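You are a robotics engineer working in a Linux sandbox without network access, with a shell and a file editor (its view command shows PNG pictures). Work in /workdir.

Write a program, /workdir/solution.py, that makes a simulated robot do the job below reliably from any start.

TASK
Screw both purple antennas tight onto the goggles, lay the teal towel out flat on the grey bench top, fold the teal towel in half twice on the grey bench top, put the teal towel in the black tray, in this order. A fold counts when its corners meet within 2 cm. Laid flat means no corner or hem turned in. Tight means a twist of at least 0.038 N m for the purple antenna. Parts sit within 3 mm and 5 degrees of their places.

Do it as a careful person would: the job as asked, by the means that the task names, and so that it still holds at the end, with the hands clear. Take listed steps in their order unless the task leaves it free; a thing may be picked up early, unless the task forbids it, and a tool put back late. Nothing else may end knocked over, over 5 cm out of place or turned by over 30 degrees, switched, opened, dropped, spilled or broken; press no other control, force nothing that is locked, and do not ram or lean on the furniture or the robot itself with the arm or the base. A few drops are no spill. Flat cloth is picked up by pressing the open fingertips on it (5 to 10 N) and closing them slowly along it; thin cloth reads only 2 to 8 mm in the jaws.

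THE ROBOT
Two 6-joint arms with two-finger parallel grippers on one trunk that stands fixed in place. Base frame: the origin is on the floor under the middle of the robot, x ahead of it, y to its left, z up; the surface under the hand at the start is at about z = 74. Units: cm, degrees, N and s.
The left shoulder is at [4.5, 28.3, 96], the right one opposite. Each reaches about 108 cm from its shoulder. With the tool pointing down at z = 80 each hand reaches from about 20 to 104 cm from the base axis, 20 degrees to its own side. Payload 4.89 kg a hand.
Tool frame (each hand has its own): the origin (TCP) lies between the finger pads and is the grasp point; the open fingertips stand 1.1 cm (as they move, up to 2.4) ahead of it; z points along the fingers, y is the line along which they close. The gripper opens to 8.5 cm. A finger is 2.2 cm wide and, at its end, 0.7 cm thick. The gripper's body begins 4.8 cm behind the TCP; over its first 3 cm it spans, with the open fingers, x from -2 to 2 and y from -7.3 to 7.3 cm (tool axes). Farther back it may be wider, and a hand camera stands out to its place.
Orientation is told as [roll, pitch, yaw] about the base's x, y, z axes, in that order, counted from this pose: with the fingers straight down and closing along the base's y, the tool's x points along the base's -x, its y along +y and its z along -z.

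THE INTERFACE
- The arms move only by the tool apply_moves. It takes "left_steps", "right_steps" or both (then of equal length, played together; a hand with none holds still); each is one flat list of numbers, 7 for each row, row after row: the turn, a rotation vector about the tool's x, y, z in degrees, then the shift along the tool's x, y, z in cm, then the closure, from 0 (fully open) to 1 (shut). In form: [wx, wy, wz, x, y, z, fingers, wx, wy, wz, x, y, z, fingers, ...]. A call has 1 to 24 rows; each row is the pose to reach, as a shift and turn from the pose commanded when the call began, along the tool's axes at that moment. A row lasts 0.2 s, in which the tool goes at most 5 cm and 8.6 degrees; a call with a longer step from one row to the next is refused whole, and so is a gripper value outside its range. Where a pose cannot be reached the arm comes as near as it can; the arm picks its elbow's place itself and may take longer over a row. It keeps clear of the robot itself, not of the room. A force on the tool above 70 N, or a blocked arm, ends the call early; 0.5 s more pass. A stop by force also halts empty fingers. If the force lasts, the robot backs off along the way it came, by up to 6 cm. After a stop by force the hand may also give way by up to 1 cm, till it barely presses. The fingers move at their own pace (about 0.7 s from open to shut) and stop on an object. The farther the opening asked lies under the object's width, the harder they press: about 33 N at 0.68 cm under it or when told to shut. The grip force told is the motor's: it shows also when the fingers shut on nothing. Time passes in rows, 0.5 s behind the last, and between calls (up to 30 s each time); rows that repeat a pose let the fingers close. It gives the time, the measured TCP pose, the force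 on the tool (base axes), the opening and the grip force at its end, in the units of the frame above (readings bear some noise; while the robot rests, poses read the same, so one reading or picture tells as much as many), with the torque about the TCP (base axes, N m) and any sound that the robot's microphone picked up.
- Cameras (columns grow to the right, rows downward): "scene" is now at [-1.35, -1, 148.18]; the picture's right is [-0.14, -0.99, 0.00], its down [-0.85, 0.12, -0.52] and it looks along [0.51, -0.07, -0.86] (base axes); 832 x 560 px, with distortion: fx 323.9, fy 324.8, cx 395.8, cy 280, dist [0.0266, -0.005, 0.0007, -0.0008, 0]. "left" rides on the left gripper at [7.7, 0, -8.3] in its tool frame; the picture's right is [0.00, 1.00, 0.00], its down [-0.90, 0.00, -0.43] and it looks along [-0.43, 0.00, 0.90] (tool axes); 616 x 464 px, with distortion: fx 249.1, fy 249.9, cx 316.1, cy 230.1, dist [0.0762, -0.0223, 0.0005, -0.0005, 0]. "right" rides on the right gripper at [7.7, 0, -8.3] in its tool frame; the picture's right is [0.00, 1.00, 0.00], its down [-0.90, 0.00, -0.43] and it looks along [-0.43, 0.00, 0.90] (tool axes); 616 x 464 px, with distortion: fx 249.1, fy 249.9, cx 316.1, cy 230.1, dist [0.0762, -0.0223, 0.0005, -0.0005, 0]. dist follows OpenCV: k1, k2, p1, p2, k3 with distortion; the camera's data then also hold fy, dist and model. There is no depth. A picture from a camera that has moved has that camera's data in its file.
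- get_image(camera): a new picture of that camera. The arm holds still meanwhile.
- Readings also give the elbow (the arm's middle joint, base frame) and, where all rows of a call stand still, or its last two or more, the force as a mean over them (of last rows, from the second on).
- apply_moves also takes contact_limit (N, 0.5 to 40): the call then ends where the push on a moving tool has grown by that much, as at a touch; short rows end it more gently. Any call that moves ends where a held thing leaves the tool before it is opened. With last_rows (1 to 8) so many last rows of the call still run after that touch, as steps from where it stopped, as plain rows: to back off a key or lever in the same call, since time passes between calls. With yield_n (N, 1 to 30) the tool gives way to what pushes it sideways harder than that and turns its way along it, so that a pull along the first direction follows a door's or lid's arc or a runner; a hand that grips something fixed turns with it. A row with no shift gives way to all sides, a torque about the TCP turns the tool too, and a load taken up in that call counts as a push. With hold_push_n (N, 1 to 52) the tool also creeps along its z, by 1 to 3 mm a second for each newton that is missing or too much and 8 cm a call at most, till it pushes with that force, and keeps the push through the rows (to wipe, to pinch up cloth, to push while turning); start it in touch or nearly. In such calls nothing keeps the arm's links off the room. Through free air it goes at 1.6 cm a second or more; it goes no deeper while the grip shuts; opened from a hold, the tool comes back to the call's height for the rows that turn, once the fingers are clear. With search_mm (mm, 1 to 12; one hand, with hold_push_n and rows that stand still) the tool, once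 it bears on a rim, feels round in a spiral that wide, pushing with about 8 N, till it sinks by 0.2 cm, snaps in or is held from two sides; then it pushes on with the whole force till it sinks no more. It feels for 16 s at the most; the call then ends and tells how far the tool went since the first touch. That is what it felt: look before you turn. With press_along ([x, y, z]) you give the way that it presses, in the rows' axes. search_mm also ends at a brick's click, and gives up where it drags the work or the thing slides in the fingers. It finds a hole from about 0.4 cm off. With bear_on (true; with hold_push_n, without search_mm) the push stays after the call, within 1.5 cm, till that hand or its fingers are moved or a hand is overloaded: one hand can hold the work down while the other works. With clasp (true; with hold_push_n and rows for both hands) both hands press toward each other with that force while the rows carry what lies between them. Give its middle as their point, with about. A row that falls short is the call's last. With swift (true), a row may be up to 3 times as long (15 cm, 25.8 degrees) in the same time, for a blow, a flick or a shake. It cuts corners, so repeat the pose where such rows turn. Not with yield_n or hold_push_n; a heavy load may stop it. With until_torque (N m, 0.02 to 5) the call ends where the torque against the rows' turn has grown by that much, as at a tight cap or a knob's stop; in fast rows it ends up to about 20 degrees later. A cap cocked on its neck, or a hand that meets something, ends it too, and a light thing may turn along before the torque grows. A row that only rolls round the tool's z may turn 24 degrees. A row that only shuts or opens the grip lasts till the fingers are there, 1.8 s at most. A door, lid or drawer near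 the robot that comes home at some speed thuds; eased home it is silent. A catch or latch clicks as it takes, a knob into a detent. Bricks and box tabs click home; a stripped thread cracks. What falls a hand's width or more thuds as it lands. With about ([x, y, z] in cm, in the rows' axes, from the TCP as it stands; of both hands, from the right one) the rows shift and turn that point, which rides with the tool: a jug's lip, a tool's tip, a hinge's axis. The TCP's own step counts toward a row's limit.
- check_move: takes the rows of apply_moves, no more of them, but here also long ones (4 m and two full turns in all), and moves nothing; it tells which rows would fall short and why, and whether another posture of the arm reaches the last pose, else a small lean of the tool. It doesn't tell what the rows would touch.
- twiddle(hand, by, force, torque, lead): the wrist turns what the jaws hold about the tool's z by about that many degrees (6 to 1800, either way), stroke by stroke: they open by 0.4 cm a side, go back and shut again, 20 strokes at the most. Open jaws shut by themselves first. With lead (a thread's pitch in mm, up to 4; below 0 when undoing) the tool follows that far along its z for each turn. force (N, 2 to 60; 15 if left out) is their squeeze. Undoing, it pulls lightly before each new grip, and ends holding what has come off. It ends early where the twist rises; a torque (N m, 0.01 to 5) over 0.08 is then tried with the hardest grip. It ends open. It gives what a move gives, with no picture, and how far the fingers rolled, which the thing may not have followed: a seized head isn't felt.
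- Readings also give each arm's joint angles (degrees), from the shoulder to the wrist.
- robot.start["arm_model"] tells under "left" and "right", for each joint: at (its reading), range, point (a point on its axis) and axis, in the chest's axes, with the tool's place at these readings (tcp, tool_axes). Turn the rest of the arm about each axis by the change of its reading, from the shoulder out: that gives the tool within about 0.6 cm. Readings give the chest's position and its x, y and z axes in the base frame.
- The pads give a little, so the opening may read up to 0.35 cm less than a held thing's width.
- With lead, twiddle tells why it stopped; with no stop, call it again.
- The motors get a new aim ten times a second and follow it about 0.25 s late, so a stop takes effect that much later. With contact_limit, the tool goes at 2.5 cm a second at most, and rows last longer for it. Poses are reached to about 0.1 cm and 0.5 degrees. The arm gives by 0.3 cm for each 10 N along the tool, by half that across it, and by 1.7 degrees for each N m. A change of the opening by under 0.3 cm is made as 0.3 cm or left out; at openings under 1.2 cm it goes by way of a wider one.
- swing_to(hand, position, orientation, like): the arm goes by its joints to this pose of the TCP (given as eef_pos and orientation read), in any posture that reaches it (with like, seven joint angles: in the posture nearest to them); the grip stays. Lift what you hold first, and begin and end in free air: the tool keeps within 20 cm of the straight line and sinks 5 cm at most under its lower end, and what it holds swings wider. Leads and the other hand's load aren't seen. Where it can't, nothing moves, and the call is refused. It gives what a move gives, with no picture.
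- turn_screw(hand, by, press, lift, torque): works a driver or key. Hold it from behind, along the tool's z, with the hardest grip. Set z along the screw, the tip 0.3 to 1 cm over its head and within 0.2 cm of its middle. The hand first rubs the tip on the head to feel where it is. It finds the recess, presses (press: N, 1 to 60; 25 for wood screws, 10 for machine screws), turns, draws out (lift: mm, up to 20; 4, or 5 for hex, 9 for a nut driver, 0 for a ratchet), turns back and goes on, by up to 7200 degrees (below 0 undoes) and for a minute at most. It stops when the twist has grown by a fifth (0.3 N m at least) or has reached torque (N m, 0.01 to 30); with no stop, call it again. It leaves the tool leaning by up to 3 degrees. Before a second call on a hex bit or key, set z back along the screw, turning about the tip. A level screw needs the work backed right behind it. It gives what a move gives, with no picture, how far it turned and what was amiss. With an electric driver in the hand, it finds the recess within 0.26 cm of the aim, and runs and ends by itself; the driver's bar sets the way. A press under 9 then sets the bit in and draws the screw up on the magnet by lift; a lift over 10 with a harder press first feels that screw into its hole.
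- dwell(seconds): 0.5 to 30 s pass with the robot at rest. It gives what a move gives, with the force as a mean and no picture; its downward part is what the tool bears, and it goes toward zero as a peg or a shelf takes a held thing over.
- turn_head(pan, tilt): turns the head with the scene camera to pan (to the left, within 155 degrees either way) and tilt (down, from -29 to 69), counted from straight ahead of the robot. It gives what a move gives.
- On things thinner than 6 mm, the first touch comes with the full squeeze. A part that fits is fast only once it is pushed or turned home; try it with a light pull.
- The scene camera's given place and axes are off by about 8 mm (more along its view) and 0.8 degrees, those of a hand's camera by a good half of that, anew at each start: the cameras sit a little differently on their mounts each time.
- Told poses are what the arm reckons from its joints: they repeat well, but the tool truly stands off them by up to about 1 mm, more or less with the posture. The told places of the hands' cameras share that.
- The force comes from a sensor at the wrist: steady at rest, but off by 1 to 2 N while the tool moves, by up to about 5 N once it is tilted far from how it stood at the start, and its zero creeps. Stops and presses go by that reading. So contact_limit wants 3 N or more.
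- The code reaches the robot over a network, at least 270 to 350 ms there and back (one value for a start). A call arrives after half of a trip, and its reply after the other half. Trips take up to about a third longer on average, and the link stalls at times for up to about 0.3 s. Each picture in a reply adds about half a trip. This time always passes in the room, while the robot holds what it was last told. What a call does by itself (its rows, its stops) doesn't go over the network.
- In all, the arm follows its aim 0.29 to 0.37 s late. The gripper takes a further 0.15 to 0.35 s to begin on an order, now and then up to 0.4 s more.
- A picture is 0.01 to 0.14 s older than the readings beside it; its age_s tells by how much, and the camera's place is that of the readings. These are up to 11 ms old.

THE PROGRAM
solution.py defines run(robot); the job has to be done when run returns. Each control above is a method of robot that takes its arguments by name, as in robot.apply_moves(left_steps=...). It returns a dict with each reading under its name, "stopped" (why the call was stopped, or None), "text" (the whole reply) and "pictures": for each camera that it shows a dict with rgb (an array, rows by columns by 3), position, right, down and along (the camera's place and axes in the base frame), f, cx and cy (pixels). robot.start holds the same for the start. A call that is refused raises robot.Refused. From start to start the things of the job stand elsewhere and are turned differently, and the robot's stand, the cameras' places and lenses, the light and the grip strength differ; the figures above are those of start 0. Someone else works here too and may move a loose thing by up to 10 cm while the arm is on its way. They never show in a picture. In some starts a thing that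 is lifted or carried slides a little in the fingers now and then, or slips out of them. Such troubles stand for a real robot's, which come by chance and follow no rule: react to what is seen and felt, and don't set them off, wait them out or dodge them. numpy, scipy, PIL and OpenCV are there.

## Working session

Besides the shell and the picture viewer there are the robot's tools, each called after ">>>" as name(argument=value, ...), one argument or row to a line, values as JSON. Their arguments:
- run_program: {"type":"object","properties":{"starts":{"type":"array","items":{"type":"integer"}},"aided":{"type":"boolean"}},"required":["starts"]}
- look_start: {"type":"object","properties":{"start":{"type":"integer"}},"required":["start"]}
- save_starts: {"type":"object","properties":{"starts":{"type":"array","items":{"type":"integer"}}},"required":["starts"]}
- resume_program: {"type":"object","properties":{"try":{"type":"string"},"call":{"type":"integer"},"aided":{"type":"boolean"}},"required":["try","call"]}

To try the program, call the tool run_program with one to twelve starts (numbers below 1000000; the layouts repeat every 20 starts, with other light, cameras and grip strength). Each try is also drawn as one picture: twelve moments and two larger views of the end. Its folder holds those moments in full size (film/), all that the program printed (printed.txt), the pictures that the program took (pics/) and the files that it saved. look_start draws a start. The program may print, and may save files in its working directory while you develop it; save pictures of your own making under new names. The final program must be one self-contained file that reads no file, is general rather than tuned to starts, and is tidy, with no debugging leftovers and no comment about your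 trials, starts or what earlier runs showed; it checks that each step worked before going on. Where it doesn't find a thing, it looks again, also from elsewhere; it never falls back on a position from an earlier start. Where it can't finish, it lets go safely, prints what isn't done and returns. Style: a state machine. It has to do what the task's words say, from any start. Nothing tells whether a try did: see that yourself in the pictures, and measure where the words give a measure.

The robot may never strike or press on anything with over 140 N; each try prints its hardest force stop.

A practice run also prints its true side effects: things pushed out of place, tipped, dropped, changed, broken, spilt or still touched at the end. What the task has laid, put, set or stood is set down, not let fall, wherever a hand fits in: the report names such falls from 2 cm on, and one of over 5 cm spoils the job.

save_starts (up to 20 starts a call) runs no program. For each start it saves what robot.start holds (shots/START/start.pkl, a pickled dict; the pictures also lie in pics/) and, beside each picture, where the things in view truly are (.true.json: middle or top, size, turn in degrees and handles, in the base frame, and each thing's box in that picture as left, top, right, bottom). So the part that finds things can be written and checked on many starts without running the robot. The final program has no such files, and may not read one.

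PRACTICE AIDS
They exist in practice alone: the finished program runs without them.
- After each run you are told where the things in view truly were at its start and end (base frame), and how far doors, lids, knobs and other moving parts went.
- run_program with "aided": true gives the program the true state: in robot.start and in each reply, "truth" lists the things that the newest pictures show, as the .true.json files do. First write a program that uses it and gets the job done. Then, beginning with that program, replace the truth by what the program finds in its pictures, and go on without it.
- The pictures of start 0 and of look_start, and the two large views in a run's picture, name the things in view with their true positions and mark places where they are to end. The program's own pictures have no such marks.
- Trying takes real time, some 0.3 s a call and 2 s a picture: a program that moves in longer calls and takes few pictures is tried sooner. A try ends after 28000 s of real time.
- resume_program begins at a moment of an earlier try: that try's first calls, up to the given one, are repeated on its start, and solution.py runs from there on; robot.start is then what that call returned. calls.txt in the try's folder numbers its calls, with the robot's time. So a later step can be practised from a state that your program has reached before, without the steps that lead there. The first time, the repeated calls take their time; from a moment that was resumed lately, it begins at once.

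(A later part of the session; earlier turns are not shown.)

```bash
cd /workdir && cat src/g_towel.py
```

```text
# ---------------------------------------------------------------- handling the towel

def fingertips_at(spot, axes, opening, order=None):
    """The pose whose lowest fingertip edge stands at a spot; order is the opening asked, if another."""
    edge = -PAD_HALF_WIDTH * np.sign(axes[2, 0]) * (abs(axes[2, 0]) > 0.1)
    return Pose(spot - axes @ (edge, 0.0, tip_length(opening)), axes, opening if order is None else order)


class TowelWork:
    """Pinches, hangs, lays, folds and stows the towel in the free lane of the bench."""

    def __init__(self, arms, site):
        self.arms, self.site = arms, site
        self.span, self.lean, self.yaws = 0.0, 0.0, {}

    def height(self, clearance):
        """The TCP's height at which shut fingertips stand this far over the bench."""
        return self.site.z + TIP_SHUT + clearance

    def shut_at(self, hand, place, clearance, yaw):
        return self.arms.upright(hand, at(place, self.height(clearance)), yaw, 0.0)

    def park(self, hand):
        return {hand: Pose(at(self.site.parking[hand], self.site.z + 30), attitude(), JAW_MAX)}

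    def look(self, place, height=38.0, hand=LEFT):
        """See the whole towel from above."""
        for _ in range(3):
            above = self.arms.upright(hand, at(place - (3.0, 0.0), self.site.z + height), 0.0, JAW_MAX)
            self.arms.move({hand: above, **self.park(RIGHT if hand == LEFT else LEFT)})
            towel = Towel(self.arms.view(hand), self.site.z + CLOTH)
            if towel.whole and norm(towel.middle - place) < 12.0:
                break
            place = towel.middle
        log("LOOK", towel.middle.round(1), tw(self.arms))  # dev
        return towel

    def holds(self, hand):
        return self.arms.aim[hand].opening < 0.1 and self.arms.width(hand) > 0.1

    def confirm(self, hands):
        if not all(self.holds(hand) for hand in hands):
            raise Setback("the towel is not in the fingers")

    # Pinching.

    def press(self, places, axes, opening, thickness, push=6.5):
        """Set the open fingertips down at these places till they bear; returns the spots they then aim at."""
        arms = self.arms
        spots = {hand: at(place, self.site.z + thickness) for hand, place in places.items()}

        def descend(rise):
            rows = arms.paths({hand: fingertips_at(spots[hand] + rise * UP, axes[hand], opening) for hand in spots}, 3.0)
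            if arms.play({hand: poses + poses[-1:] * 2 for hand, poses in rows.items()}):
                raise Setback("the fingers met something on their way down")
            return {hand: arms.force(hand)[2] for hand in spots}

        arms.move({hand: fingertips_at(spots[hand] + 9.0 * UP, axes[hand], opening) for hand in spots})
        free = descend(4.0)
        for _ in range(8):
            lacking = {hand: push - force + free[hand] for hand, force in descend(0.0).items()}
            log("  press", ["%.2f %.1f" % (spots[h][2] - 74, push - lacking[h]) for h in spots])  # dev
            if all(-3.5 < lack < 1.8 for lack in lacking.values()):
                return spots
            for hand, lack in lacking.items():
                spots[hand] = spots[hand] - np.clip(0.05 * lack, -1.0, 0.4) * UP
        raise Setback("the fingers found no footing")

    def gather(self, spots, axes, opening):
        """Shut the pressed fingers slowly, drawing back as they lengthen, and lift what they have gathered."""
        arms = self.arms
        for _ in range(4):
            widths = [*np.arange(max(map(arms.width, spots)) - 0.45, 1.2, -0.45), *[0.0] * 5]
            rolls = [0.1 * (-1) ** k for k in range(len(widths) - 1)] + [0.0]
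            if not arms.play({hand: [fingertips_at(spot + 0.22 * (width == 0) * UP, axes[hand] @ turn(UP, roll), before, width)
                                     for before, width, roll in zip([opening] + widths, widths, rolls)]
                              for hand, spot in spots.items()}):
                break
        for _ in range(3):
            if not arms.play({hand: [arms.aim[hand].but(shift=rise * UP, opening=0.0) for rise in (1.0, 2.5)]
                              for hand in spots}):
                break
        arms.note(arms.reading, list(spots))

    def pinch_axes(self, hand, corner, yaw, lean):
        """Tool axes with both fingertips level, leaning by this much or by as little more as the arm needs."""
        low, high = (at(corner.tip + corner.inward, self.site.z + rise) for rise in (2.0, 13.0))
        for more in sorted(range(-30, 31, 5), key=abs):
            axes = attitude(yaw, lean + more, yaw if heading(yaw) @ corner.inward > 0 else yaw + 180.0)
            if self.arms.reaches(hand, high, axes) and self.arms.cramped(hand, low, axes) <= 0:
                return axes
        return self.arms.upright(hand, low if self.arms.cramped(hand, low) > 0 else high, yaw, 0.0).axes

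    def pinch(self, corners, yaws, layers, bites, leans=None, aside=0.0):
        """Look at each corner from close by and pinch it up; a hand that misses tries again.

        For a deep bite the fingers land on the bare bench beside the tip and slide in, so that no layer stays behind.
        """
        arms, corners, leans = self.arms, dict(corners), leans or {}
        opening = min(2 * max(bites.values()) + 3.8, JAW_MAX)
        for attempt in range(3):
            hands = [hand for hand in corners if not self.holds(hand)]
            if not hands:
                break
            if attempt:
                self.release(hands)
            above = {hand: at(corners[hand].tip + corners[hand].inward, self.site.z + 13) for hand in hands}
            axes = {hand: self.pinch_axes(hand, corners[hand], yaws[hand], leans.get(hand, 0)) for hand in hands}
            arms.move({hand: Pose(above[hand], axes[hand], opening) for hand in hands})
            places, slides = {}, {}
            for hand in hands:
                corner = Towel(arms.view(hand), self.site.z + min(layers, 3) * CLOTH).corner_near(corners[hand], 4.0)
                depth = bites[hand] + 0.3 * (corner.angle < 75) + 0.2 * (axes[hand][2, 2] > -0.98) + 0.5 * attempt
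                corners[hand], slides[hand] = corner, (depth - 0.6) * (bites[hand] > 1.8) * corner.inward
                places[hand] = corner.tip + depth * corner.inward - slides[hand] + (hand == RIGHT) * aside
            spots = self.press(places, axes, opening, 0.0, 6.5 if layers == 1 else 4.5)
            if any(slide.any() for slide in slides.values()):
                spots = {hand: spot + at(slides[hand], 0.0) for hand, spot in spots.items()}
                arms.move({hand: fingertips_at(spots[hand], axes[hand], opening) for hand in hands}, step=0.5)
            self.gather(spots, axes, opening)
            for h in hands: c = corners[h]; d = min(np.array(tw(arms)[0]) - arms.aim[h].position, key=norm); log("PQ", h, attempt, layers, "ang %.0f w %.2f along %.1f lat %.1f z %.1f" % (c.angle, arms.width(h), d[:2] @ c.inward, np.cross(c.inward, d[:2]), d[2]), "t", arms.reading["t"])  # dev
        self.confirm(corners)
        return corners

    def drag(self, hand, place, shift, yaw):
        """Bear lightly on the folded towel at a place and slide it."""
        arms = self.arms
        above = arms.upright(hand, at(place, self.site.z + 12.0), yaw, 2.5)
        arms.move({hand: above})
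        arms.move({hand: fingertips_at(at(place, self.site.z + 5.0), above.axes, 2.5)})
        arms.play(arms.paths({hand: fingertips_at(at(place, self.site.z + 1.2), above.axes, 2.5)}, 0.3), contact_limit=3.0)
        arms.rest(hands=[hand]); log("  drag z %.1f" % arms.aim[hand].position[2], arms.force(hand))  # dev
        end = arms.upright(hand, arms.aim[hand].position + at(shift, 0.0), yaw, 2.5)
        arms.move({hand: end}, step=0.8)
        arms.move({hand: end.but(shift=12 * UP)})

    def release(self, hands, opening=4.5):
        self.arms.jaws(dict.fromkeys(hands, opening), rows=3)
        self.arms.move({hand: self.arms.aim[hand].but(shift=12 * UP) for hand in hands})

    # Carrying with both hands.

    def link_hands(self):
        """From now on both hands keep their span and turn with the line between them."""
        _, line, self.span = self.line()
        self.lean = 0.0
        self.yaws = {hand: self.arms.yaw(hand) - line for hand in HANDS}

    def line(self):
        """The middle between the hands, the azimuth from the right to the left one, and their span."""
        left, right = (self.arms.aim[hand].position for hand in HANDS)
        return (left + right) / 2, azimuth(left - right), norm((left - right)[:2])

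    def tauten(self, length, stride=0.5):
        """Part the hands until the hem between them is just straight."""
        arms, pulls = self.arms, []
        middle, line, span = self.line()
        for self.span in np.arange(min(span, length - 0.5) - 0.2, length + 0.3, stride):
            self.carry([(middle[:2], middle[2] - self.height(0.0), line, self.lean)])
            pulls.append((arms.force(RIGHT) - arms.force(LEFT))[:2] @ heading(line) / 2)
            if pulls[-1] > min(pulls) + 1.0:
                self.span -= 0.4
                break
        log("TAUT", "%.1f -> %.1f" % (span, self.span), np.round(pulls, 1), [arms.width(h) for h in HANDS])  # dev

    def carry(self, stations, step=3.5):
        """Lead the linked hands through stations: middle (x, y), clearance, the line's azimuth, a forward lean."""
        middle, line, _ = self.line()
        last, goals = np.array([*middle, line, self.lean]), {hand: [] for hand in HANDS}
        for place, clearance, line, *lean in stations:
            self.lean = sum(lean)
            station = np.array([*place, self.height(clearance), last[3] + wrap(line - last[3]), self.lean])
            for q in np.linspace(last, station, 2 + int(abs(station[3] - last[3]) / 15))[1:]:
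                for hand in HANDS:
                    position, yaw = q[:3] + at(SIDE[hand] * self.span / 2 * heading(q[3]), 0.0), q[3] + self.yaws[hand]
                    goals[hand].append(Pose(position, attitude(yaw, q[4], q[3] - 90.0), 0.0) if q[4] > 0
                                       else self.arms.upright(hand, position, yaw, 0.0))
            last = station
        self.arms.move(goals, step)
        self.confirm(HANDS)

    def take_edge(self, corners, later_middle):
        """Pinch two corners that will hang side by side, the right hand's on the right."""
        turning = wrap(90.0 - azimuth(corners[LEFT].tip - corners[RIGHT].tip))
        half = norm(corners[LEFT].tip - corners[RIGHT].tip) / 2
        yaws = {}
        for hand, corner in corners.items():
            later = later_middle + (0.0, SIDE[hand] * half)
            yaws[hand] = azimuth(corner.inward)
            if abs(self.arms.wrist_turn(hand, later, yaws[hand] + turning)) > 110:
                yaws[hand] = self.arms.easier_yaw(hand, corner.tip, yaws[hand], later, turning)
        self.pinch(corners, yaws, 1, dict.fromkeys(HANDS, 0.6))
        self.link_hands()

    # Spreading.

    def free_corner(self, towel):
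        """The most corner-like tip of a heap that the left hand can take without touching anything else."""
        def merit(corner):
            return min(self.site.clearance(corner.tip), 12.0) - abs(corner.angle - 85.0) / 15.0

        corners = [corner for corner in towel.corners()
                   if self.arms.reaches(LEFT, at(corner.tip, self.height(3.0))) and self.site.clearance(corner.tip) > 5.0]
        if not corners:
            raise Setback("no corner of the towel can be reached")
        return max(corners, key=merit)

    def draw_out(self, corner, layers, bite):
        """Hang the towel from a corner and lay it along the lane; returns its far end and how far off that is."""
        arms, site = self.arms, self.site
        start, lane = np.array([site.near + 2.0, site.right - 3.0]), 68.0
        way = heading(lane)
        turning = wrap(lane + 180.0 - azimuth(corner.inward))
        yaw = arms.easier_yaw(LEFT, corner.tip, azimuth(corner.inward), start + 30 * way, turning)
        corner = self.pinch({LEFT: corner}, {LEFT: yaw}, layers, {LEFT: bite})[LEFT]
        arms.move({LEFT: [self.shut_at(LEFT, corner.tip + (0.0, 4.0), 24.0, yaw),
                          self.shut_at(LEFT, start + 6 * way, 50.0, yaw + turning),
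                          self.shut_at(LEFT, start, 56.0, yaw + turning)]})
        self.confirm([LEFT])
        arms.move({LEFT: [self.shut_at(LEFT, start + run * way, clearance, yaw + turning)
                          for run, clearance in ((16.0, 49.0), (32.0, 37.0), (62.0, 7.0), (68.0, 2.0))]}, step=4.0)
        self.confirm([LEFT])
        arms.move({RIGHT: arms.upright(RIGHT, at(start + 18 * way, site.z + 24.0), lane, JAW_MAX)})
        towel, held = Towel(arms.view(RIGHT), site.z + CLOTH), arms.aim[LEFT].position[:2]
        tail = max(towel.corners(), key=lambda c: norm(c.tip - held), default=None)
        if tail is None:
            raise Setback("the towel's far end is not in view")
        log("TAIL", tail.tip.round(1), "%.0f %.0f len %.1f" % (tail.angle, azimuth(tail.inward), norm(tail.tip - held)), tw(arms))  # dev
        return tail, norm(tail.tip - held)

    def lay_diagonal(self, tail):
        """With one corner in the left hand, take the opposite one and lay the towel out between them."""
        arms, site = self.arms, self.site
        self.pinch({RIGHT: tail}, {RIGHT: azimuth(tail.inward)}, 1, {RIGHT: 0.8})
        self.link_hands()
        end = np.array([site.near + 1.0, site.right])
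        line = next((line for line in range(90, 55, -5)
                     if arms.reaches(RIGHT, at(end + (TOWEL_SHORT + 1) * heading(line - 56), self.height(2.0)))), 60)
        middle, back = end + 25 * heading(line), heading(line - 90)
        self.carry([(middle + 16 * back, 27.0, line), (middle + 32 * back, 25.0, line)], step=4.5)
        self.tauten(np.hypot(TOWEL_LONG, TOWEL_SHORT) - 1.5, 1.2)
        self.carry([(middle + run * back, clearance, line) for run, clearance in ((25, 19), (6, 4), (0, 0.7))])
        self.release(HANDS)

    def open_heap(self, towel):
        """Work from any tip of a heap to two opposite corners, and lay the towel out between those."""
        corner = self.free_corner(towel)
        for attempt in range(3):
            if attempt:
                self.release([LEFT])
                self.arms.move(self.park(RIGHT))
            corner, length = self.draw_out(corner, *((1, 0.8) if attempt else (2, 1.5)))
            if length > (45.0 if attempt else 48.0):
                break
        self.lay_diagonal(corner)

    def lay_flat(self, first, second):
        """Hang the towel from the corners of a long hem and draw it onto the bench."""
        site = self.site
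        outward = first.tip[1] < second.tip[1]
        corners = {RIGHT: first, LEFT: second} if outward else {LEFT: first, RIGHT: second}
        way = np.array([1.0 if outward else -1.0, 0.0])
        end = np.array([max(site.near, site.front + 11.0) + TOWEL_SHORT if outward else site.near + 1.0,
                        site.right + TOWEL_LONG / 2])
        start = end - (TOWEL_SHORT + 9) * way
        self.take_edge(corners, start)
        middle, line, _ = self.line()
        self.carry([(middle[:2], 12.0, line), (start + 8 * way, TOWEL_SHORT + 6, 90), (start, TOWEL_SHORT + 2, 90)], 4.5)
        self.tauten(TOWEL_LONG)
        self.carry([(start + 12 * way, TOWEL_SHORT - 4, 90), (end - 5 * way, 4.0, 90), (end, 0.5, 90)], step=3.0)
        self.release(HANDS)

    # Folding.

    def fold_once(self, towel):
        """Hang the towel from a short hem, drape it onto the bench and bring that hem back onto the other one.

        Returns the place of the corners that then lie at the left.
        """
        arms, site, frame = self.arms, self.site, towel.frame()
        k, ahead = right_end(frame, TOWEL_LONG), np.array([1.0, 0.0])
        start = np.array([max(site.front - 2.0, 40.0), max(site.right - 3.0, 4.5) + TOWEL_SHORT / 2])
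        rep = Rep2(arms, 1)  # dev
        self.take_edge({LEFT: corner_of(frame, k), RIGHT: corner_of(frame, k + 1)}, start)
        middle, line, _ = self.line()
        self.carry([(middle[:2] + 3 * heading(line - 90), 14.0, line), (start + 6 * ahead, TOWEL_LONG + 4, 90),
                    (start, TOWEL_LONG + 2, 90)], step=4.5)
        self.tauten(TOWEL_SHORT)
        self.carry([(start + run * ahead, clearance, 90)
                    for run, clearance in ((6, TOWEL_LONG - 6), (28, 23), (42, 17), (24, 12), (19, 9))])
        tips = {hand: Towel(arms.view(hand), site.z + CLOTH).corner_near(
            Corner(start + (9.0, SIDE[hand] * TOWEL_SHORT / 2), (1.0, -SIDE[hand])), 9.0).tip for hand in HANDS}
        line = azimuth(tips[LEFT] - tips[RIGHT])
        back = heading(line - 90)
        self.span += 0.5
        end = tips[LEFT] + (P["s"] - self.span / 2) * heading(line) - 0.1 * back
        self.carry([(end + run * back, clearance, line) for run, clearance in ((4, 5), (1.2, 2.1), (0, 0.6))], step=1.5)
        self.release(HANDS)
        rep("FOLD1", tips[LEFT])  # dev
        return tips[LEFT]

    def fold_again(self, towel):
        """Drape the halved towel from its right end in the same way, this time from far to near and back.

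        The hands lean while it hangs, so that both layers hang equally low. Returns the place of the four corners.
        """
        arms, site, frame = self.arms, self.site, towel.frame()
        k, back, bite, lean = right_end(frame, TOWEL_SHORT), np.array([-1.0, 0.0]), P["bite"], P["lean"]
        corners = {RIGHT: corner_of(frame, k), LEFT: corner_of(frame, k + 1)}
        yaws = {RIGHT: azimuth(corners[RIGHT].inward), LEFT: azimuth(-corners[LEFT].inward)}
        start = np.array([max(site.front + 30.0, 68.0), max(site.right + 9.0, 14.0)])
        way = unit(frame[k - 1] - frame[k]); self.rep = rep = Rep(arms, frame[k - 1], way, heading(azimuth(way) - 90)); rep("START")  # dev
        self.pinch(corners, yaws, 2, {RIGHT: bite, LEFT: 1.2}, leans={RIGHT: 15}, aside=0.4 * unit(frame[k - 1] - frame[k]))
        rep("GRIP")  # dev
        middle, line, span = self.line()
        arms.move({hand: [Pose(middle + turn(UP, angle) @ (arms.aim[hand].position - middle) + at(run * heading(line + 90), rise),
                               turn(UP, angle) @ arms.aim[hand].axes, 0.0) for angle, run, rise in ((8, 2, 8), (35, 6, 17))]
                   for hand in HANDS}, step=3.5)
        self.link_hands()
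        self.carry([(start + 7 * back + (0, 3), 25.0, 70, 0.3 * lean), (start + 4 * back, TOWEL_SHORT + 4, 90, lean),
                    (start, TOWEL_SHORT + 2, 90, lean)], step=3.5)
        self.tauten(span + 1.2)
        rep.o, rep.w, rep.a = start - (0, self.span / 2), -back, np.array([0, 1.0]); rep("HANG")  # dev
        self.carry([(start + run * back, clearance, 90, share * lean) for run, clearance, share in (
            (4, TOWEL_SHORT - 4, 1.0), (14, 20, 1.0), (21, 15, 0.6), (26, 12, 0.2), (17, 9.5, 0.0), (13, 7, 0.0))], step=2.5)
        rep("UNDER")  # dev
        tips = {hand: Towel(arms.view(hand), site.z + 2 * CLOTH).corner_near(
            Corner(start + (-6.0, SIDE[hand] * TOWEL_LONG / 4), (-1.0, -SIDE[hand])), 7.0).tip for hand in HANDS}
        line = azimuth(tips[LEFT] - tips[RIGHT])
        back = heading(line + 90)
        end = tips[RIGHT] + (0.7 * bite + self.span / 2) * heading(line) + (0.7 * bite - 0.2) * back
        log("  under", (tips[LEFT] - start).round(1), (tips[RIGHT] - start).round(1), "span %.1f" % self.span); rep.o = tips[RIGHT]  # dev
        self.carry([(end + run * back, clearance, line) for run, clearance in ((4, 5.6), (1.2, 2.7), (0, 1.2))], step=1.5)
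        rep("LAID")  # dev
        self.release(HANDS, 2 * bite + 3.0)
        rep("FOLD2")  # dev
        return tips[RIGHT]

    # Stowing.

    def stow(self, towel, near):
        """Pinch all four corners, carry the towel by them and draw it into the tray."""
        arms, site, frame = self.arms, self.site, towel.frame()
        k = int(np.argmin(np.linalg.norm(frame - near, axis=1)))
        corner, bite = towel.corner_near(corner_of(frame, k), 6.0), P["depth"]
        long_side = max(frame[(k + 1) % 4] - frame[k], frame[k - 1] - frame[k], key=norm)
        body = frame.mean(axis=0) - corner.tip - bite * corner.inward
        arms.move(self.park(LEFT))
        turning = wrap(site.tray_heading + 180.0 - azimuth(long_side))
        end = site.tray - turn(UP, turning)[:2, :2] @ body + 1.5 * heading(site.tray_heading)
        trail, length = heading(azimuth(body) + turning), 2 * norm(body) + bite
        start, outward = end + length * trail, azimuth(-corner.inward)
        yaw = min((outward, outward + 180.0), key=lambda yaw: max(
            abs(arms.wrist_turn(RIGHT, place, yaw + turned)) for place, turned in ((corner.tip, 0.0), (start, turning), (end, turning))))
        grip = self.pinch({RIGHT: corner}, {RIGHT: yaw}, 4, {RIGHT: bite})[RIGHT].tip + bite * corner.inward
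        self.rep("SGRIP")  # dev

        def leaning(place, clearance, lean, turned=turning):
            poses = (fingertips_at(at(place, site.z + clearance), attitude(yaw + turned, tilt, outward + turned), 0.0)
                     for tilt in range(lean, 0, -5))
            return next((pose for pose in poses if arms.reaches(RIGHT, pose.position, pose.axes) and arms.cramped(RIGHT, pose.position, pose.axes) < 0),
                        None) or self.shut_at(RIGHT, place, clearance, yaw + turned)

        arms.move({RIGHT: [leaning(grip + run * body, clearance, lean, share * turning) for run, clearance, lean, share in (
            (0.1, 6, 20, 0.0), (0.35, 14, 40, 0.2), (0.5, 24, 55, 0.6), (0.4, length + 11, 70, 1.0))]}, step=3.0)
        self.rep("HANG")  # dev
        arms.move({RIGHT: [leaning(start - 2 * trail, length + 11, 70), leaning(start, length + 2, 70)]}, step=3.5)
        self.confirm([RIGHT])
        arms.move({RIGHT: [leaning(start - 6 * trail, length - 5, 70), leaning(end + 6 * trail, 8, 35),
                           leaning(end + 1.5 * trail, 3, 0), leaning(end, 0.9, 0)]}, step=2.5)
        inward = heading(outward + turning + 180.0)
        self.rep.o = end - bite * inward; self.rep.w, self.rep.a = heading(azimuth(self.rep.w) + turning), heading(azimuth(self.rep.a) + turning); self.rep("STOWED")  # dev
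        arms.jaws({RIGHT: 7.0}, rows=4)
        arms.move({RIGHT: [arms.aim[RIGHT].but(shift=5 * UP), arms.upright(RIGHT, at(end, site.z + 16), yaw + turning, JAW_MAX)]})
        return Corner(end - bite * inward, inward)

    def square_up(self, corner):
        """Slide the towel into the tray's corner, where the walls bring its four corners level."""
        site = self.site
        tip = Towel(self.arms.view(RIGHT), site.z + 2.0).corner_near(corner, 6.0).tip
        nook = site.tray - np.sign(corner.inward) * (14.0, 10.5)
        self.rep.o = nook; self.rep("NOOK")  # dev
        place = tip + 7.0 * corner.inward
        self.drag(RIGHT, place, nook - tip - P["push"] * corner.inward, self.arms.easier_yaw(RIGHT, place, 0.0))
        self.rep("JIG"); self.arms.view(RIGHT)  # dev
```

```bash
cd /workdir && cat dev/e40.py; cat dev/util.py; cat dev/build.sh
```

```text
class WB(TowelWork):
    def fold_once(self, towel):
        arms, site, frame = self.arms, self.site, towel.frame()
        k = min((k for k in range(4) if sides_of(frame)[k] > 36), key=lambda k: frame[k, 0] + frame[(k + 1) % 4, 0])
        ahead = np.array([1.0, 0.0])
        start = np.array([max(site.front + 2.0, 40.0), site.right + TOWEL_LONG / 2])
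        rep = Rep2(arms, 1)
        self.take_edge({LEFT: corner_of(frame, k), RIGHT: corner_of(frame, k + 1)}, start)
        middle, line, _ = self.line()
        self.carry([(middle[:2] + 3 * heading(line - 90), 14.0, line), (start + 6 * ahead, TOWEL_SHORT + 4, 90),
                    (start, TOWEL_SHORT + 2, 90)], step=4.5)
        self.tauten(TOWEL_LONG)
        self.carry([(start + run * ahead, clearance, 90)
                    for run, clearance in ((4, TOWEL_SHORT - 4), (18, 16.5), (28, 12), (18, 9.5), (14, 7.5))], step=3.0)
        rep("UNDER", start)
        tips = {hand: Towel(arms.view(hand), site.z + CLOTH).corner_near(
            Corner(start + (6.5, SIDE[hand] * TOWEL_LONG / 2), (1.0, -SIDE[hand])), 8.0).tip for hand in HANDS}
        line = azimuth(tips[LEFT] - tips[RIGHT])
        back = heading(line - 90)
        end = tips[LEFT] + (P["s"] - self.span / 2) * heading(line) - 0.1 * back
        self.carry([(end + run * back, clearance, line) for run, clearance in ((4, 4.5), (1.2, 2.1), (0, 0.6))], step=1.5)
        self.release(HANDS)
        rep("FOLD1", end)
        return end + 7 * back

    splay = dict.fromkeys(HANDS, 0.0)

    def link_hands(self):
        super().link_hands(); self.splay = dict.fromkeys(HANDS, 0.0)

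    def carry(self, stations, step=3.5):
        middle, line, _ = self.line()
        last, goals = np.array([*middle, line]), {hand: [] for hand in HANDS}
        for place, clearance, line, *_ in stations:
            station = np.array([*place, self.height(clearance), last[3] + wrap(line - last[3])])
            for q in np.linspace(last, station, 2 + int(abs(station[3] - last[3]) / 15))[1:]:
                for hand in HANDS:
                    position = q[:3] + at(SIDE[hand] * self.span / 2 * heading(q[3]), 0.0)
                    pose = self.arms.upright(hand, position, q[3] + self.yaws[hand], 0.0)
                    goals[hand].append(pose.but(axes=turn(at(heading(q[3] + 90), 0.0), SIDE[hand] * self.splay[hand]) @ pose.axes))
            last = station
        self.arms.move(goals, step)
        self.confirm(HANDS)

    def fold_again(self, towel):
        arms, site, frame = self.arms, self.site, towel.frame()
        k, ahead, bite = right_end(frame, TOWEL_LONG), np.array([1.0, 0.0]), P["bite"]
        loose, creased = corner_of(frame, k), corner_of(frame, k + 1)
        way = unit(frame[k - 1] - frame[k]); across = heading(azimuth(way) - 90)
        self.rep = rep = Rep(arms, frame[k - 1], way, across); rep("START")
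        arms.move({RIGHT: arms.upright(RIGHT, at(creased.tip + (7, -12), site.z + 20), azimuth(creased.inward), 6.0)})
        self.pinch({LEFT: loose}, {LEFT: azimuth(loose.inward)}, 2, {LEFT: bite})
        held = arms.aim[LEFT]
        axes = turn(at(way, 0.0), -26.0) @ held.axes
        arms.move({LEFT: held.but(held.position + TIP_SHUT * (held.axes - axes)[:, 2] - 0.8 * UP, axes)})
        self.pinch({RIGHT: creased}, {RIGHT: azimuth(creased.inward)}, 2, {RIGHT: 1.0}, leans={RIGHT: 10})
        rep("GRIP")
        self.link_hands(); self.splay = dict.fromkeys(HANDS, 12.0)
        middle, line, span = self.line()
        self.span = span - 0.6
        start = np.array([max(site.front + 6.0, 40.0), max(site.right + 6.0, 10.0)])
        self.carry([(middle[:2] + 3 * heading(line - 90), 14.0, line), (start + 8 * ahead + (0, 4), TOWEL_LONG + 4, 90),
                    (start, TOWEL_LONG + 3, 90)], step=4.0)
        self.tauten(span + 1.0)
        rep.o, rep.w, rep.a = start + (0, self.span / 2), ahead, np.array([0, -1.0]); rep("HANG"); arms.view("scene")
        self.carry([(start + run * ahead, clearance, 90)
                    for run, clearance in ((6, TOWEL_LONG - 6), (28, 23), (41, 17), (24, 12.5), (19, 9.5))])
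        rep("UNDER")
        tips = {hand: Towel(arms.view(hand), site.z + 2 * CLOTH).corner_near(
            Corner(start + (9.0, SIDE[hand] * TOWEL_SHORT / 4), (1.0, -SIDE[hand])), 8.0).tip for hand in HANDS}
        line = azimuth(tips[LEFT] - tips[RIGHT])
        back = heading(line - 90)
        end = tips[LEFT] - (0.7 * bite - 0.5 + self.span / 2) * heading(line) + 0.7 * bite * back
        log("  under", (tips[LEFT] - start).round(1), (tips[RIGHT] - start).round(1), "span %.1f" % self.span); rep.o = tips[LEFT]
        self.carry([(end + run * back, clearance, line) for run, clearance in ((4, 5.6), (1.2, 2.7), (0, 1.2))], step=1.5)
        rep("LAID")
        arms.jaws({LEFT: 2 * bite + 2.0, RIGHT: 4.5}, rows=3)
        arms.move({hand: arms.aim[hand].but(shift=-12 * arms.aim[hand].axes[:, 2]) for hand in HANDS})
        rep("FOLD2")
        return tips[LEFT]

    def stow(self, towel, near):
        """Pinch all four corners, carry the towel by them and draw it into the tray."""
        arms, site, frame = self.arms, self.site, towel.frame()
        k = int(np.argmin(np.linalg.norm(frame - near, axis=1)))
        corner, bite = towel.corner_near(corner_of(frame, k), 6.0), P["depth"]
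        long_side = max(frame[(k + 1) % 4] - frame[k], frame[k - 1] - frame[k], key=norm)
        body = frame.mean(axis=0) - corner.tip - bite * corner.inward
        if not arms.reaches(RIGHT, at(corner.tip + 1.0, site.z + 13.0)):
            shift = np.array([min(0.0, max(site.near + 3.0, 48.0) - corner.tip[0]), -8.0])
            self.drag(LEFT, frame.mean(axis=0), shift, azimuth(long_side) + 90.0)
            corner.tip += shift
            self.rep.o = self.rep.o + shift; self.rep("DRAG")  # dev
        arms.move(self.park(LEFT))
        turning = wrap(site.tray_heading - azimuth(long_side))
        end = site.tray - turn(UP, turning)[:2, :2] @ body + 1.5 * heading(site.tray_heading)
        trail, length = heading(azimuth(body) + turning), 2 * norm(body) + bite
        start, outward = end + length * trail, azimuth(-corner.inward)
        yaw = min((outward, outward + 180.0), key=lambda yaw: max(
            abs(arms.wrist_turn(RIGHT, place, yaw + turned)) for place, turned in ((corner.tip, 0.0), (start, turning), (end, turning))))
        grip = self.pinch({RIGHT: corner}, {RIGHT: yaw}, 4, {RIGHT: bite})[RIGHT].tip + bite * corner.inward
        self.rep("SGRIP")  # dev

        def leaning(place, clearance, lean, turned=turning):
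            poses = (fingertips_at(at(place, site.z + clearance), attitude(yaw + turned, tilt, outward + turned), 0.0)
                     for tilt in range(lean, 0, -5))
            return next((pose for pose in poses if arms.reaches(RIGHT, pose.position, pose.axes)),
                        None) or self.shut_at(RIGHT, place, clearance, yaw + turned)

        arms.move({RIGHT: [leaning(grip + shift, clearance, lean, 0.0) for shift, clearance, lean in (
            ((-1, 0), 6, 25), ((-3, -2), 14, 50), ((-3, -6), 24, 70), ((-1, -10), length + 11, 70))]}, step=3.0)
        self.rep("HANG")  # dev
        arms.move({RIGHT: [leaning(start - 2 * trail, length + 11, 70), leaning(start, length + 2, 70)]}, step=3.5)
        self.confirm([RIGHT])
        arms.move({RIGHT: [leaning(start - 6 * trail, length - 5, 70), leaning(end + 6 * trail, 8, 35),
                           leaning(end + 1.5 * trail, 3, 0), leaning(end, 0.9, 0)]}, step=2.5)
        inward = heading(outward + turning + 180.0)
        self.rep.o = end - bite * inward; self.rep.w, self.rep.a = heading(azimuth(self.rep.w) + turning), heading(azimuth(self.rep.a) + turning); self.rep("STOWED")  # dev
        arms.jaws({RIGHT: 7.0}, rows=4)
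        arms.move({RIGHT: [arms.aim[RIGHT].but(shift=5 * UP), arms.upright(RIGHT, at(end, site.z + 16), yaw + turning, JAW_MAX)]})
        return Corner(end - bite * inward, inward)

def recover(A, W):
    hs = [h for h in HANDS if W.holds(h)]
    if hs:
        dx = max(0.0, W.site.near + 18 - min(A.aim[h].position[0] for h in hs))
        A.play(A.paths({h: [A.upright(h, at(A.aim[h].position + (dx, 0, 0), z), A.yaw(h), 0) for z in (max(A.aim[h].position[2], 90), 79)] for h in hs}, 3))
    A.jaws(dict.fromkeys(HANDS, 5)); A.play(A.paths({h: A.aim[h].but(at(A.aim[h].position, max(95, A.aim[h].position[2]))) for h in HANDS}, 4))
def run(robot):
    global P
    A = Arms(robot); s0 = robot.start
    VAR = [3, 10, 11, 13, 15, 16, 17, 9, 1, 0, 7, 6].index(layout(s0))
    P = dict(s=(-0.3, 0.5)[VAR // 6], bite=(2.0, 1.5)[VAR % 2], depth=3.8, push=1.0)
    site = TrueSite(s0); W = WB(A, site); log("variant", VAR, P, site.near, site.right)
    calib(A, LEFT); calib(A, RIGHT)
    place = np.array(things(s0, "teal towel")[0]["centre"][:2]); stage = 0; lays = 0; fails = 0; by_hem = False
    for it in range(16):
        try:
            if A.reading["t"] > 240 and stage == 0: print("slow"); return
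            t = W.look(place); f = t.frame(); place = np.array([site.near + 15, site.right + 22])
            log("STATE", stage, "t %.0f" % A.reading["t"], "sides", sides_of(f).round(1), "misfit %.1f creased %.1f area %.0f" % (t.misfit(f), t.creased(f), t.area), [round(h[0], 2) for h in t.long_hems()])
            if stage == 1:
                goal = W.fold_again(t); place = goal + (11, -7); stage = 2; continue
            if stage == 2:
                if A.reading["t"] < 250: W.stow(t, goal); W.rep("END"); A.view(RIGHT)
                print("done", VAR); return
            if t.lies_flat() or (lays >= 2 and t.area > 1240):
                place = W.fold_once(t); stage = 1; continue
            if t.area > 1100 and lays < 3: W.lay_flat(*t.soundest_hem()); lays += 1; by_hem = False; continue
            hems = [h for h in t.long_hems() if h[0] > 0.6]
            if hems and not by_hem and lays < 3:
                best = max(hems, key=lambda h: h[0] - 0.01 * (abs(h[1].angle - 90) + abs(h[2].angle - 90)))
                W.lay_flat(best[1], best[2]); lays += 1; by_hem = True; continue
            by_hem = False; lays = 0; W.open_heap(t)
        except Setback as e:
            log("SETBACK", e, brief(A, LEFT), brief(A, RIGHT)); A.view("scene"); fails += 1
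            if fails > 2 or stage: print("setback", stage, str(e)[:40]); return
            recover(A, W)

# ---- dev helpers
import pickle, os
def things(r, name):
    return [o for o in r.get("truth", []) if o["name"] == name]
def log(*a):
    with open("log.txt", "a") as f: print(*a, file=f)
def brief(A, h):
    r = A.reading
    return "t %.1f %s %s F %s w %.2f gf %.1f %s" % (r["t"], r[h + "_eef_pos"], r[h + "_orientation"], r[h + "_ft_force"], r[h + "_gripper_width"], r[h + "_grasp_force"], (r["stopped"] or "")[:150])
def tw(A):
    t = things(A.reading, "teal towel")
    return (t[0]["own_corners"], t[0]["lies_open"], t[0]["top_z"]) if t else None
def calib(A, h):
    A.note(A.robot.dwell(seconds=0.5)); p = A.measured(h)
    A.mount[h], q = fit_mount(A.view(h), p.position, p.axes, A.width(h)); log("mount", h, A.mount[h].round(2), q)
class TrueSite:
    def __init__(self, s0):
        b = things(s0, "grey bench top")[0]["top"]; self.z = 74.0; pts = []
        for o in things(s0, "video goggles") + things(s0, "antenna holder"):
            u = heading(o["yaw"]); v = heading(o["yaw"] + 90)
            pts += [np.array(o["centre"][:2]) + o["size"][0] / 2 * np.cos(a) * u + o["size"][1] / 2 * np.sin(a) * v for a in np.linspace(0, 6.28, 40)]
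        self.obstacles = np.array(pts); self.front = b[0] - 34.2; self.back = b[0] + 34.2; self.near = max(b[0] - 34.2 + 3.5, 37.0); self.right = self.obstacles[:, 1].max() + 10
        self.tray = np.array([b[0] - 16, b[1] - 67.8]); self.tray_heading = 0.0
        self.parking = {LEFT: (42, 50), RIGHT: (45, min(-28, self.right - 35))}
    def clearance(self, p):
        return np.linalg.norm(self.obstacles - p, axis=1).min()
def corners_now(A): return np.array(tw(A)[0])
class Rep:
    def __init__(s, A, origin, way, across):
        c = corners_now(A); s.A, s.o, s.w, s.a = A, origin, way, across
        u = (c[:, :2] - origin) @ way; i = np.argsort(-u); lo = sorted(i[:2], key=lambda k: c[k, 2]); hi = sorted(i[2:], key=lambda k: -c[k, 2])
        s.order = [lo[0], lo[1], hi[0], hi[1]]
    def __call__(s, name):
        c = corners_now(s.A); log(name, " ".join("%s(%.1f %.1f %.1f)" % (n, (c[i, :2] - s.o) @ s.w, (c[i, :2] - s.o) @ s.a, c[i, 2] - 74) for n, i in zip("CDBA", s.order)), "max %.1f" % spatial.distance.pdist(c[:, :2]).max(), tw(s.A)[1:], "F %.1f" % norm(s.A.force(LEFT)))
class Rep2:
    def __init__(s, A, layers):
        c = corners_now(A); s.A = A; i = np.argsort(-c[:, 1]); key = (lambda k: c[k, 0]) if layers == 1 else (lambda k: c[k, 2])
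        s.order = sorted(i[:2], key=key) + sorted(i[2:], key=key); s.names = ("Ln", "Lf", "Rn", "Rf") if layers == 1 else "CDAB"
        if layers == 2 and hasattr(A, "low"): s.order = sorted(i[:2], key=lambda k: k not in A.low) + sorted(i[2:], key=lambda k: k not in A.low)
    def __call__(s, name, origin=None):
        c = corners_now(s.A); o = c[:, :2].mean(axis=0) if origin is None else origin
        if name == "HANG" and s.names != "CDAB": s.A.low = list(np.argsort(c[:, 0])[:2])
        log(name, " ".join("%s(%.1f %.1f %.1f)" % (n, *(c[i, :2] - o), c[i, 2] - 74) for n, i in zip(s.names, s.order)), "m%.1f" % spatial.distance.pdist(c[:, :2]).max(), tw(s.A)[1:])
LAYOUTS = [[31.5, -10.3], [41.7, -35.2], [49.7, -9.7], [45.1, -24.2], [49.9, -23.1], [35.6, -13.6], [35.1, -13.2], [40.3, -16.4], [43.9, -14.4], [41.3, -12.8], [47.6, -18.3], [46.4, -28.5], [30.9, -9.5], [43.9, -18.8], [49.6, -26.7], [31.9, -14.1], [39.0, -25.7], [35.4, -25.6], [53.7, -29.3], [55.5, -4.1]]
def layout(s0): return int(np.argmin(np.linalg.norm(np.array(LAYOUTS) - things(s0, 'video goggles')[0]['centre'][:2], axis=1)))
#!/bin/bash
# build.sh experiment.py... : library + dev helpers + experiment
cd /workdir; cat src/[a-y]_*.py dev/util.py $(for f in "$@"; do echo dev/$f; done) > solution.py; python3 -m py_compile solution.py; date
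```

```bash
cd /workdir && cat dev/load.py dev/mont.py dev/crop.py dev/t3.py; ls shots/0 shots/0/pics; cat shots/0/pics/000_scene.true.json | head -c 3500; ls runs/008*/pics | head -50
```

```text
import glob, json, sys, os, pickle
import numpy as np, cv2
from PIL import Image
G = {}
for f in sorted(glob.glob('/workdir/src/[a-y]_*.py')): exec(open(f).read(), G)
G['log'] = print
globals().update({k: v for k, v in G.items() if not k.startswith('__')})
def picture(path):
    d = json.load(open(path[:-4] + '.json')); d = d.get('camera', d) if isinstance(d.get('camera'), dict) else d
    d['rgb'] = np.array(Image.open(path).convert('RGB')); return d
def pics(run, s):
    return sorted(f for f in glob.glob(f'/workdir/runs/{run}_start{s}/pics/*.png') if not os.path.basename(f).startswith('000'))
def mounts(run, s):
    m = {}
    for l in open(f'/workdir/runs/{run}_start{s}/log.txt'):
        if l.startswith('mount'): m[l.split()[1]] = np.array(l.split('[')[1].split(']')[0].split(), float)
    return m
def view_of(path):
    run, s = path.split('/runs/')[1].split('/')[0].split('_start'); cam = path[:-4].split('_')[-1]
    return View(picture(path), mounts(run, s).get(cam))
import cv2,glob,numpy as np,sys,os
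# usage: mont.py out cols scale files...
out,cols,sc=sys.argv[1],int(sys.argv[2]),float(sys.argv[3])
ims=[]
for f in sys.argv[4:]:
    im=cv2.imread(f); im=cv2.resize(im,(int(616*sc),int(464*sc)),interpolation=cv2.INTER_AREA)
    cv2.putText(im,(f.split("_start")[-1].split("/")[0]+":" if "_start" in f else "")+os.path.basename(f)[:-4],(3,14),0,0.5,(0,255,255),1); ims.append(im)
while len(ims)%cols: ims.append(ims[0]*0)
cv2.imwrite(out,np.vstack([np.hstack(ims[i:i+cols]) for i in range(0,len(ims),cols)]))
import cv2,numpy as np,sys,os
# crop.py out cols size files... : crops round the teal blob
out,cols,sz=sys.argv[1],int(sys.argv[2]),int(sys.argv[3]); ims=[]
for f in sys.argv[4:]:
    im=cv2.imread(f); b,g,r=[im[...,k].astype(int) for k in range(3)]; m=(g-r>30)&(b-r>25)
    if m.sum()>100:
        ys,xs=np.nonzero(m); x0,x1,y0,y1=*np.percentile(xs,[.2,99.8]),*np.percentile(ys,[.2,99.8]); h=int(max(x1-x0,y1-y0)/2+12)
        im=cv2.getRectSubPix(im,(2*h,2*h),((x0+x1)/2,(y0+y1)/2))
    im=cv2.resize(im,(sz,sz),interpolation=cv2.INTER_CUBIC)
    cv2.putText(im,(f.split("_start")[-1].split("/")[0]+":" if "_start" in f else "")+os.path.basename(f)[:-4],(3,14),0,0.5,(0,255,255),1); ims.append(im)
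while len(ims)%cols: ims.append(ims[0]*0)
cv2.imwrite(out,np.vstack([np.hstack(ims[i:i+cols]) for i in range(0,len(ims),cols)]))
import pickle,json,glob,numpy as np
for s in range(20):
    T={}
    for f in glob.glob(f'shots/{s}/pics/*.true.json'):
        d=json.load(open(f)); d=d['things'] if isinstance(d,dict) and 'things' in d else d
        for o in d: T.setdefault(o['name'],[]); (o['centre'] if 'centre' in o else o['top']) in [p.get('centre',p.get('top')) for p in T[o['name']]] or T[o['name']].append(o)
    g=T['video goggles'][0]; h=T['antenna holder'][0]; b=T['grey bench top'][0]
    print(s,'bench',b['top'][:2],'gog',g['centre'][:2],g['yaw'],'hold',h['centre'][:2],h['yaw'],'ant',[(a['centre'],a.get('yaw')) for k in T if 'purple' in k for a in T[k]], 'tw',T['teal towel'][0]['centre'][:2])
print(json.dumps(T)[:3000])
shots/0:
pics
start.pkl

shots/0/pics:
000_left.json
000_left.png
000_left.true.json
000_right.json
000_right.png
000_right.true.json
000_scene.json
000_scene.png
000_scene.true.json
{"time_s": 0.0, "things": [{"name": "video goggles", "centre": [31.5, -10.3, 76.6], "size": [17.2, 11.9, 5.2], "yaw": 123.0, "tilt": 0, "foot_top_z": [74.0, 79.2], "box": [383, 283, 451, 349]}, {"name": "purple antenna", "centre": [56.8, -22.8, 74.8], "size": [1.7, 1.6, 4.6], "yaw": 45.0, "tilt": 87, "foot_top_z": [73.9, 75.7], "box": [440, 226, 452, 240]}, {"name": "purple antenna", "centre": [51.7, -28.4, 74.8], "size": [1.7, 1.6, 4.6], "yaw": 152.0, "tilt": 87, "foot_top_z": [73.9, 75.7], "box": [461, 240, 478, 250]}, {"name": "teal towel", "centre": [47.5, 4.2, 76.1], "corners": [[38.9, -5.5, 74.7], [56.9, -2.2, 74.3], [64.9, 5.4, 74.3], [40.1, 15.3, 75.2]], "top_z": 81.2, "own_corners": [[45.8, 6.1, 74.3], [38.9, -5.5, 74.7], [64.9, 5.4, 74.3], [40.1, 15.3, 75.2]], "lies_open":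 0.32, "box": [309, 222, 398, 301]}, {"name": "grey bench top", "top": [54.9, 26.0, 74.0], "size": [164.4, 68.4], "yaw": -90.0}, {"name": "black tray", "top": [38.9, -41.8, 74.4], "size": [21.0, 28.0], "yaw": -90.0}, {"name": "antenna holder", "centre": [48.9, -19.0, 74.9], "size": [11.0, 4.0, 1.8], "yaw": -90.0, "tilt": 0, "foot_top_z": [74.0, 75.8], "box": [418, 248, 460, 266]}, {"name": "black tray", "centre": [38.9, -41.8, 75.7], "size": [22.0, 29.0, 3.5], "yaw": -90.0, "tilt": 0, "foot_top_z": [74.0, 77.5], "box": [477, 226, 599, 335]}]}runs/008_start0/pics:
000_left.json
000_left.png
000_right.json
000_right.png
000_scene.json
000_scene.png
003_left.json
003_left.png
005_right.json
005_right.png
010_right.json
010_right.png
014_right.json
014_right.png
017_right.json
017_right.png
022_right.json
022_right.png
026_right.json
026_right.png
029_right.json
029_right.png
045_left.json
045_left.png
051_left.json
051_left.png
054_left.json
054_left.png
060_left.json
060_left.png
067_left.json
067_left.png
069_left.json
069_left.png
075_left.json
075_left.png
082_left.json
082_left.png
084_left.json
084_left.png
090_left.json
090_left.png
097_left.json
097_left.png
099_left.json
099_left.png
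105_left.json
105_left.png
111_left.json
```

View /workdir/start0/pics/000_scene.png

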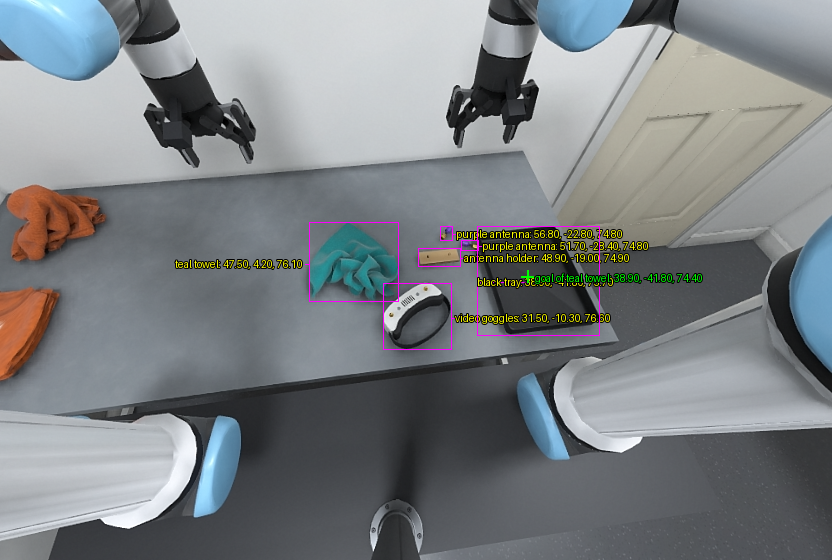

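View /workdir/start0/pics/000_right.png

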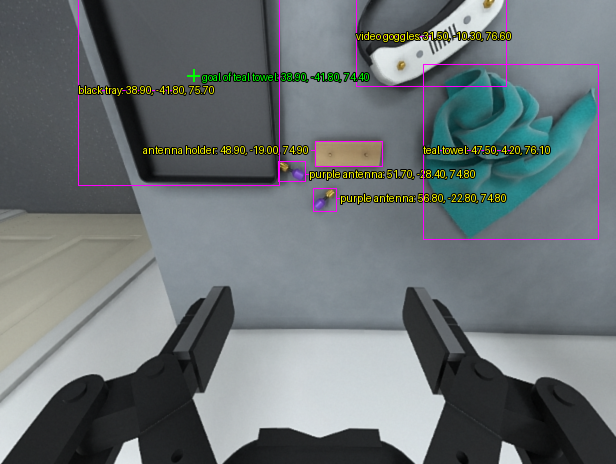

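```bash
cd /workdir && python3 dev/t3.py | head -20 | cut -c1-230; python3 - <<'E'
import cv2,numpy as np,pickle
ims=[]
for s in range(20):
    d=pickle.load(open(f'shots/{s}/start.pkl','rb')); im=d['pictures']['scene']['rgb'][:,:,::-1]
    im=cv2.resize(im[60:420,180:700],(400,277),interpolation=cv2.INTER_AREA).copy(); cv2.putText(im,str(s),(3,14),0,0.5,(0,255,255),1); ims.append(im)
cv2.imwrite('v/a.png',np.vstack([np.hstack(ims[i:i+4]) for i in range(0,20,4)]))
print(d.keys()); print({k:v for k,v in d.items() if k not in('pictures','arm_model','text')})
E
```

```text
0 bench [54.9, 26.0] gog [31.5, -10.3] 123.0 hold [48.9, -19.0] -90.0 ant [([56.8, -22.8, 74.8], 45.0), ([51.7, -28.4, 74.8], 152.0)] tw [47.5, 4.2]
1 bench [59.9, 11.0] gog [41.7, -35.2] 88.0 hold [53.9, -34.0] -90.0 ant [([50.4, -43.4, 74.8], 168.0), ([33.3, -27.5, 74.8], -95.0)] tw [51.1, -10.5]
2 bench [69.9, 31.0] gog [49.7, -9.7] -178.0 hold [62.3, -10.2] -90.0 ant [([64.6, -17.9, 74.8], 125.0), ([64.9, -11.2, 75.5], -130.0)] tw [53.7, 11.9]
3 bench [64.9, 16.0] gog [45.1, -24.2] 64.0 hold [58.9, -29.0] -90.0 ant [([64.5, -30.9, 74.8], -63.0), ([68.3, -25.8, 74.8], 150.0)] tw [61.2, -1.1]
4 bench [69.9, 16.0] gog [49.9, -23.1] -72.0 hold [63.9, -29.0] -90.0 ant [([71.1, -24.3, 74.8], -41.0), ([69.8, -29.9, 74.8], -108.0)] tw [56.0, -4.2]
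5 bench [54.9, 26.0] gog [35.6, -13.6] 94.0 hold [48.9, -19.0] -90.0 ant [([55.2, -10.1, 74.8], 104.0), ([58.2, -19.3, 74.8], -164.0)] tw [47.8, 11.7]
6 bench [54.9, 26.0] gog [35.1, -13.2] -1.0 hold [48.9, -19.0] -90.0 ant [([56.4, -17.9, 74.8], -121.0), ([54.5, -13.9, 74.8], -132.0)] tw [47.1, 2.4]
7 bench [64.9, 21.0] gog [40.3, -16.4] -66.0 hold [58.9, -24.0] -90.0 ant [([61.2, -15.4, 74.8], -148.0), ([63.6, -30.1, 74.8], 36.0)] tw [56.4, -2.0]
8 bench [64.9, 26.0] gog [43.9, -14.4] 91.0 hold [60.7, -17.4] -88.0 ant [([68.0, -19.1, 74.8], -11.0), ([59.5, -23.6, 75.4], 4.0)] tw [51.7, 3.7]
9 bench [64.9, 26.0] gog [41.3, -12.8] 125.0 hold [58.9, -19.0] -90.0 ant [([65.5, -11.7, 74.8], -101.0), ([65.2, -23.1, 74.8], -47.0)] tw [59.8, 7.8]
10 bench [69.9, 21.0] gog [47.6, -18.3] -73.0 hold [63.9, -24.0] -90.0 ant [([70.5, -28.8, 74.8], 92.0), ([62.9, -32.0, 74.8], -2.0)] tw [59.3, 8.0]
11 bench [69.9, 11.0] gog [46.4, -28.5] -39.0 hold [63.9, -34.0] -90.0 ant [([67.4, -41.8, 74.8], 39.0), ([60.3, -33.3, 74.8], 178.0)] tw [56.3, -2.4]
12 bench [54.9, 31.0] gog [30.9, -9.5] 79.0 hold [48.9, -14.0] -90.0 ant [([51.4, -3.9, 74.8], 28.0), ([52.3, -22.7, 74.8], -109.0)] tw [51.4, 15.7]
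13 bench [64.9, 21.0] gog [43.9, -18.8] 122.0 hold [58.9, -24.0] -90.0 ant [([66.5, -29.8, 74.8], 18.0), ([67.0, -21.3, 74.8], 93.0)] tw [55.8, 8.0]
14 bench [74.9, 11.0] gog [49.6, -26.7] 130.0 hold [68.9, -34.0] -90.0 ant [([78.3, -28.1, 74.8], -80.0), ([61.1, -37.1, 74.8], 40.0)] tw [68.0, -9.2]
15 bench [54.9, 21.0] gog [31.9, -14.1] 59.0 hold [48.9, -24.0] -90.0 ant [([37.7, -31.7, 74.8], -1.0), ([30.6, -32.5, 74.8], 91.0)] tw [50.1, 7.8]
16 bench [59.9, 11.0] gog [39.0, -25.7] 105.0 hold [53.9, -34.0] -90.0 ant [([56.0, -24.4, 74.8], -120.0), ([48.7, -41.6, 74.8], 94.0)] tw [45.8, -9.3]
17 bench [59.9, 21.0] gog [35.4, -25.6] 1.0 hold [53.9, -24.0] -90.0 ant [([46.6, -14.6, 74.8], 60.0), ([57.6, -21.0, 74.8], 7.0)] tw [53.0, -1.1]
18 bench [69.9, 11.0] gog [53.7, -29.3] -86.0 hold [63.9, -34.0] -90.0 ant [([69.8, -25.4, 74.8], -149.0), ([70.2, -30.8, 74.8], -133.0)] tw [63.6, -0.2]
19 bench [74.9, 31.0] gog [55.5, -4.1] 6.0 hold [68.9, -14.0] -90.0 ant [([47.3, -15.0, 74.8], -129.0), ([76.9, -23.5, 74.8], -114.0)] tw [61.7, 16.2]
dict_keys(['stopped', 'text', 't', 'left_eef_pos', 'left_orientation', 'left_ft_force', 'left_torque', 'left_gripper_width', 'left_grasp_force', 'left_joint angles', 'left_elbow', 'right_eef_pos', 'right_orientation', 'right_ft_force', 'right_torque', 'right_gripper_width', 'right_grasp_force', 'right_joint angles', 'right_elbow', 'chest position', 'chest axes', 'head pan, tilt', 'pictures', 'arm_model'])
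{'stopped': None, 't': 0.0, 'left_eef_pos': [65.95, 35.28, 107.14], 'left_orientation': [0.0, 0.0, 0.0], 'left_ft_force': [0.0, 0.0, 0.0], 'left_torque': [0.0, 0.0, 0.0], 'left_gripper_width': 8.53, 'left_grasp_force': 0.2, 'left_joint angles': [-6.4, 13.8, 0.0, 84.9, 98.7, 90.0, -6.4], 'left_elbow': [16.09, 42.39, 137.3], 'right_eef_pos': [54.59, -12.56, 108.67], 'right_orientation': [0.1, -0.1, 0.0], 'right_ft_force': [0.0, 0.0, 0.0], 'right_torque': [0.0, 0.0, 0.0], 'right_gripper_width': 8.53, 'right_grasp_force': 0.0, 'right_joint angles': [17.5, 8.5, 0.0, 89.1, 97.7, 89.9, 17.5], 'right_elbow': [11.78, -39.41, 138.0], 'chest position': [-0.01, -0.01, 95.99], 'chest axes': [[1.0, 0.0004, 0.0], [-0.0004, 1.0, 0.0], [0.0, 0.0, 1.0]], 'head pan, tilt': [2.8, 53.5]}
```

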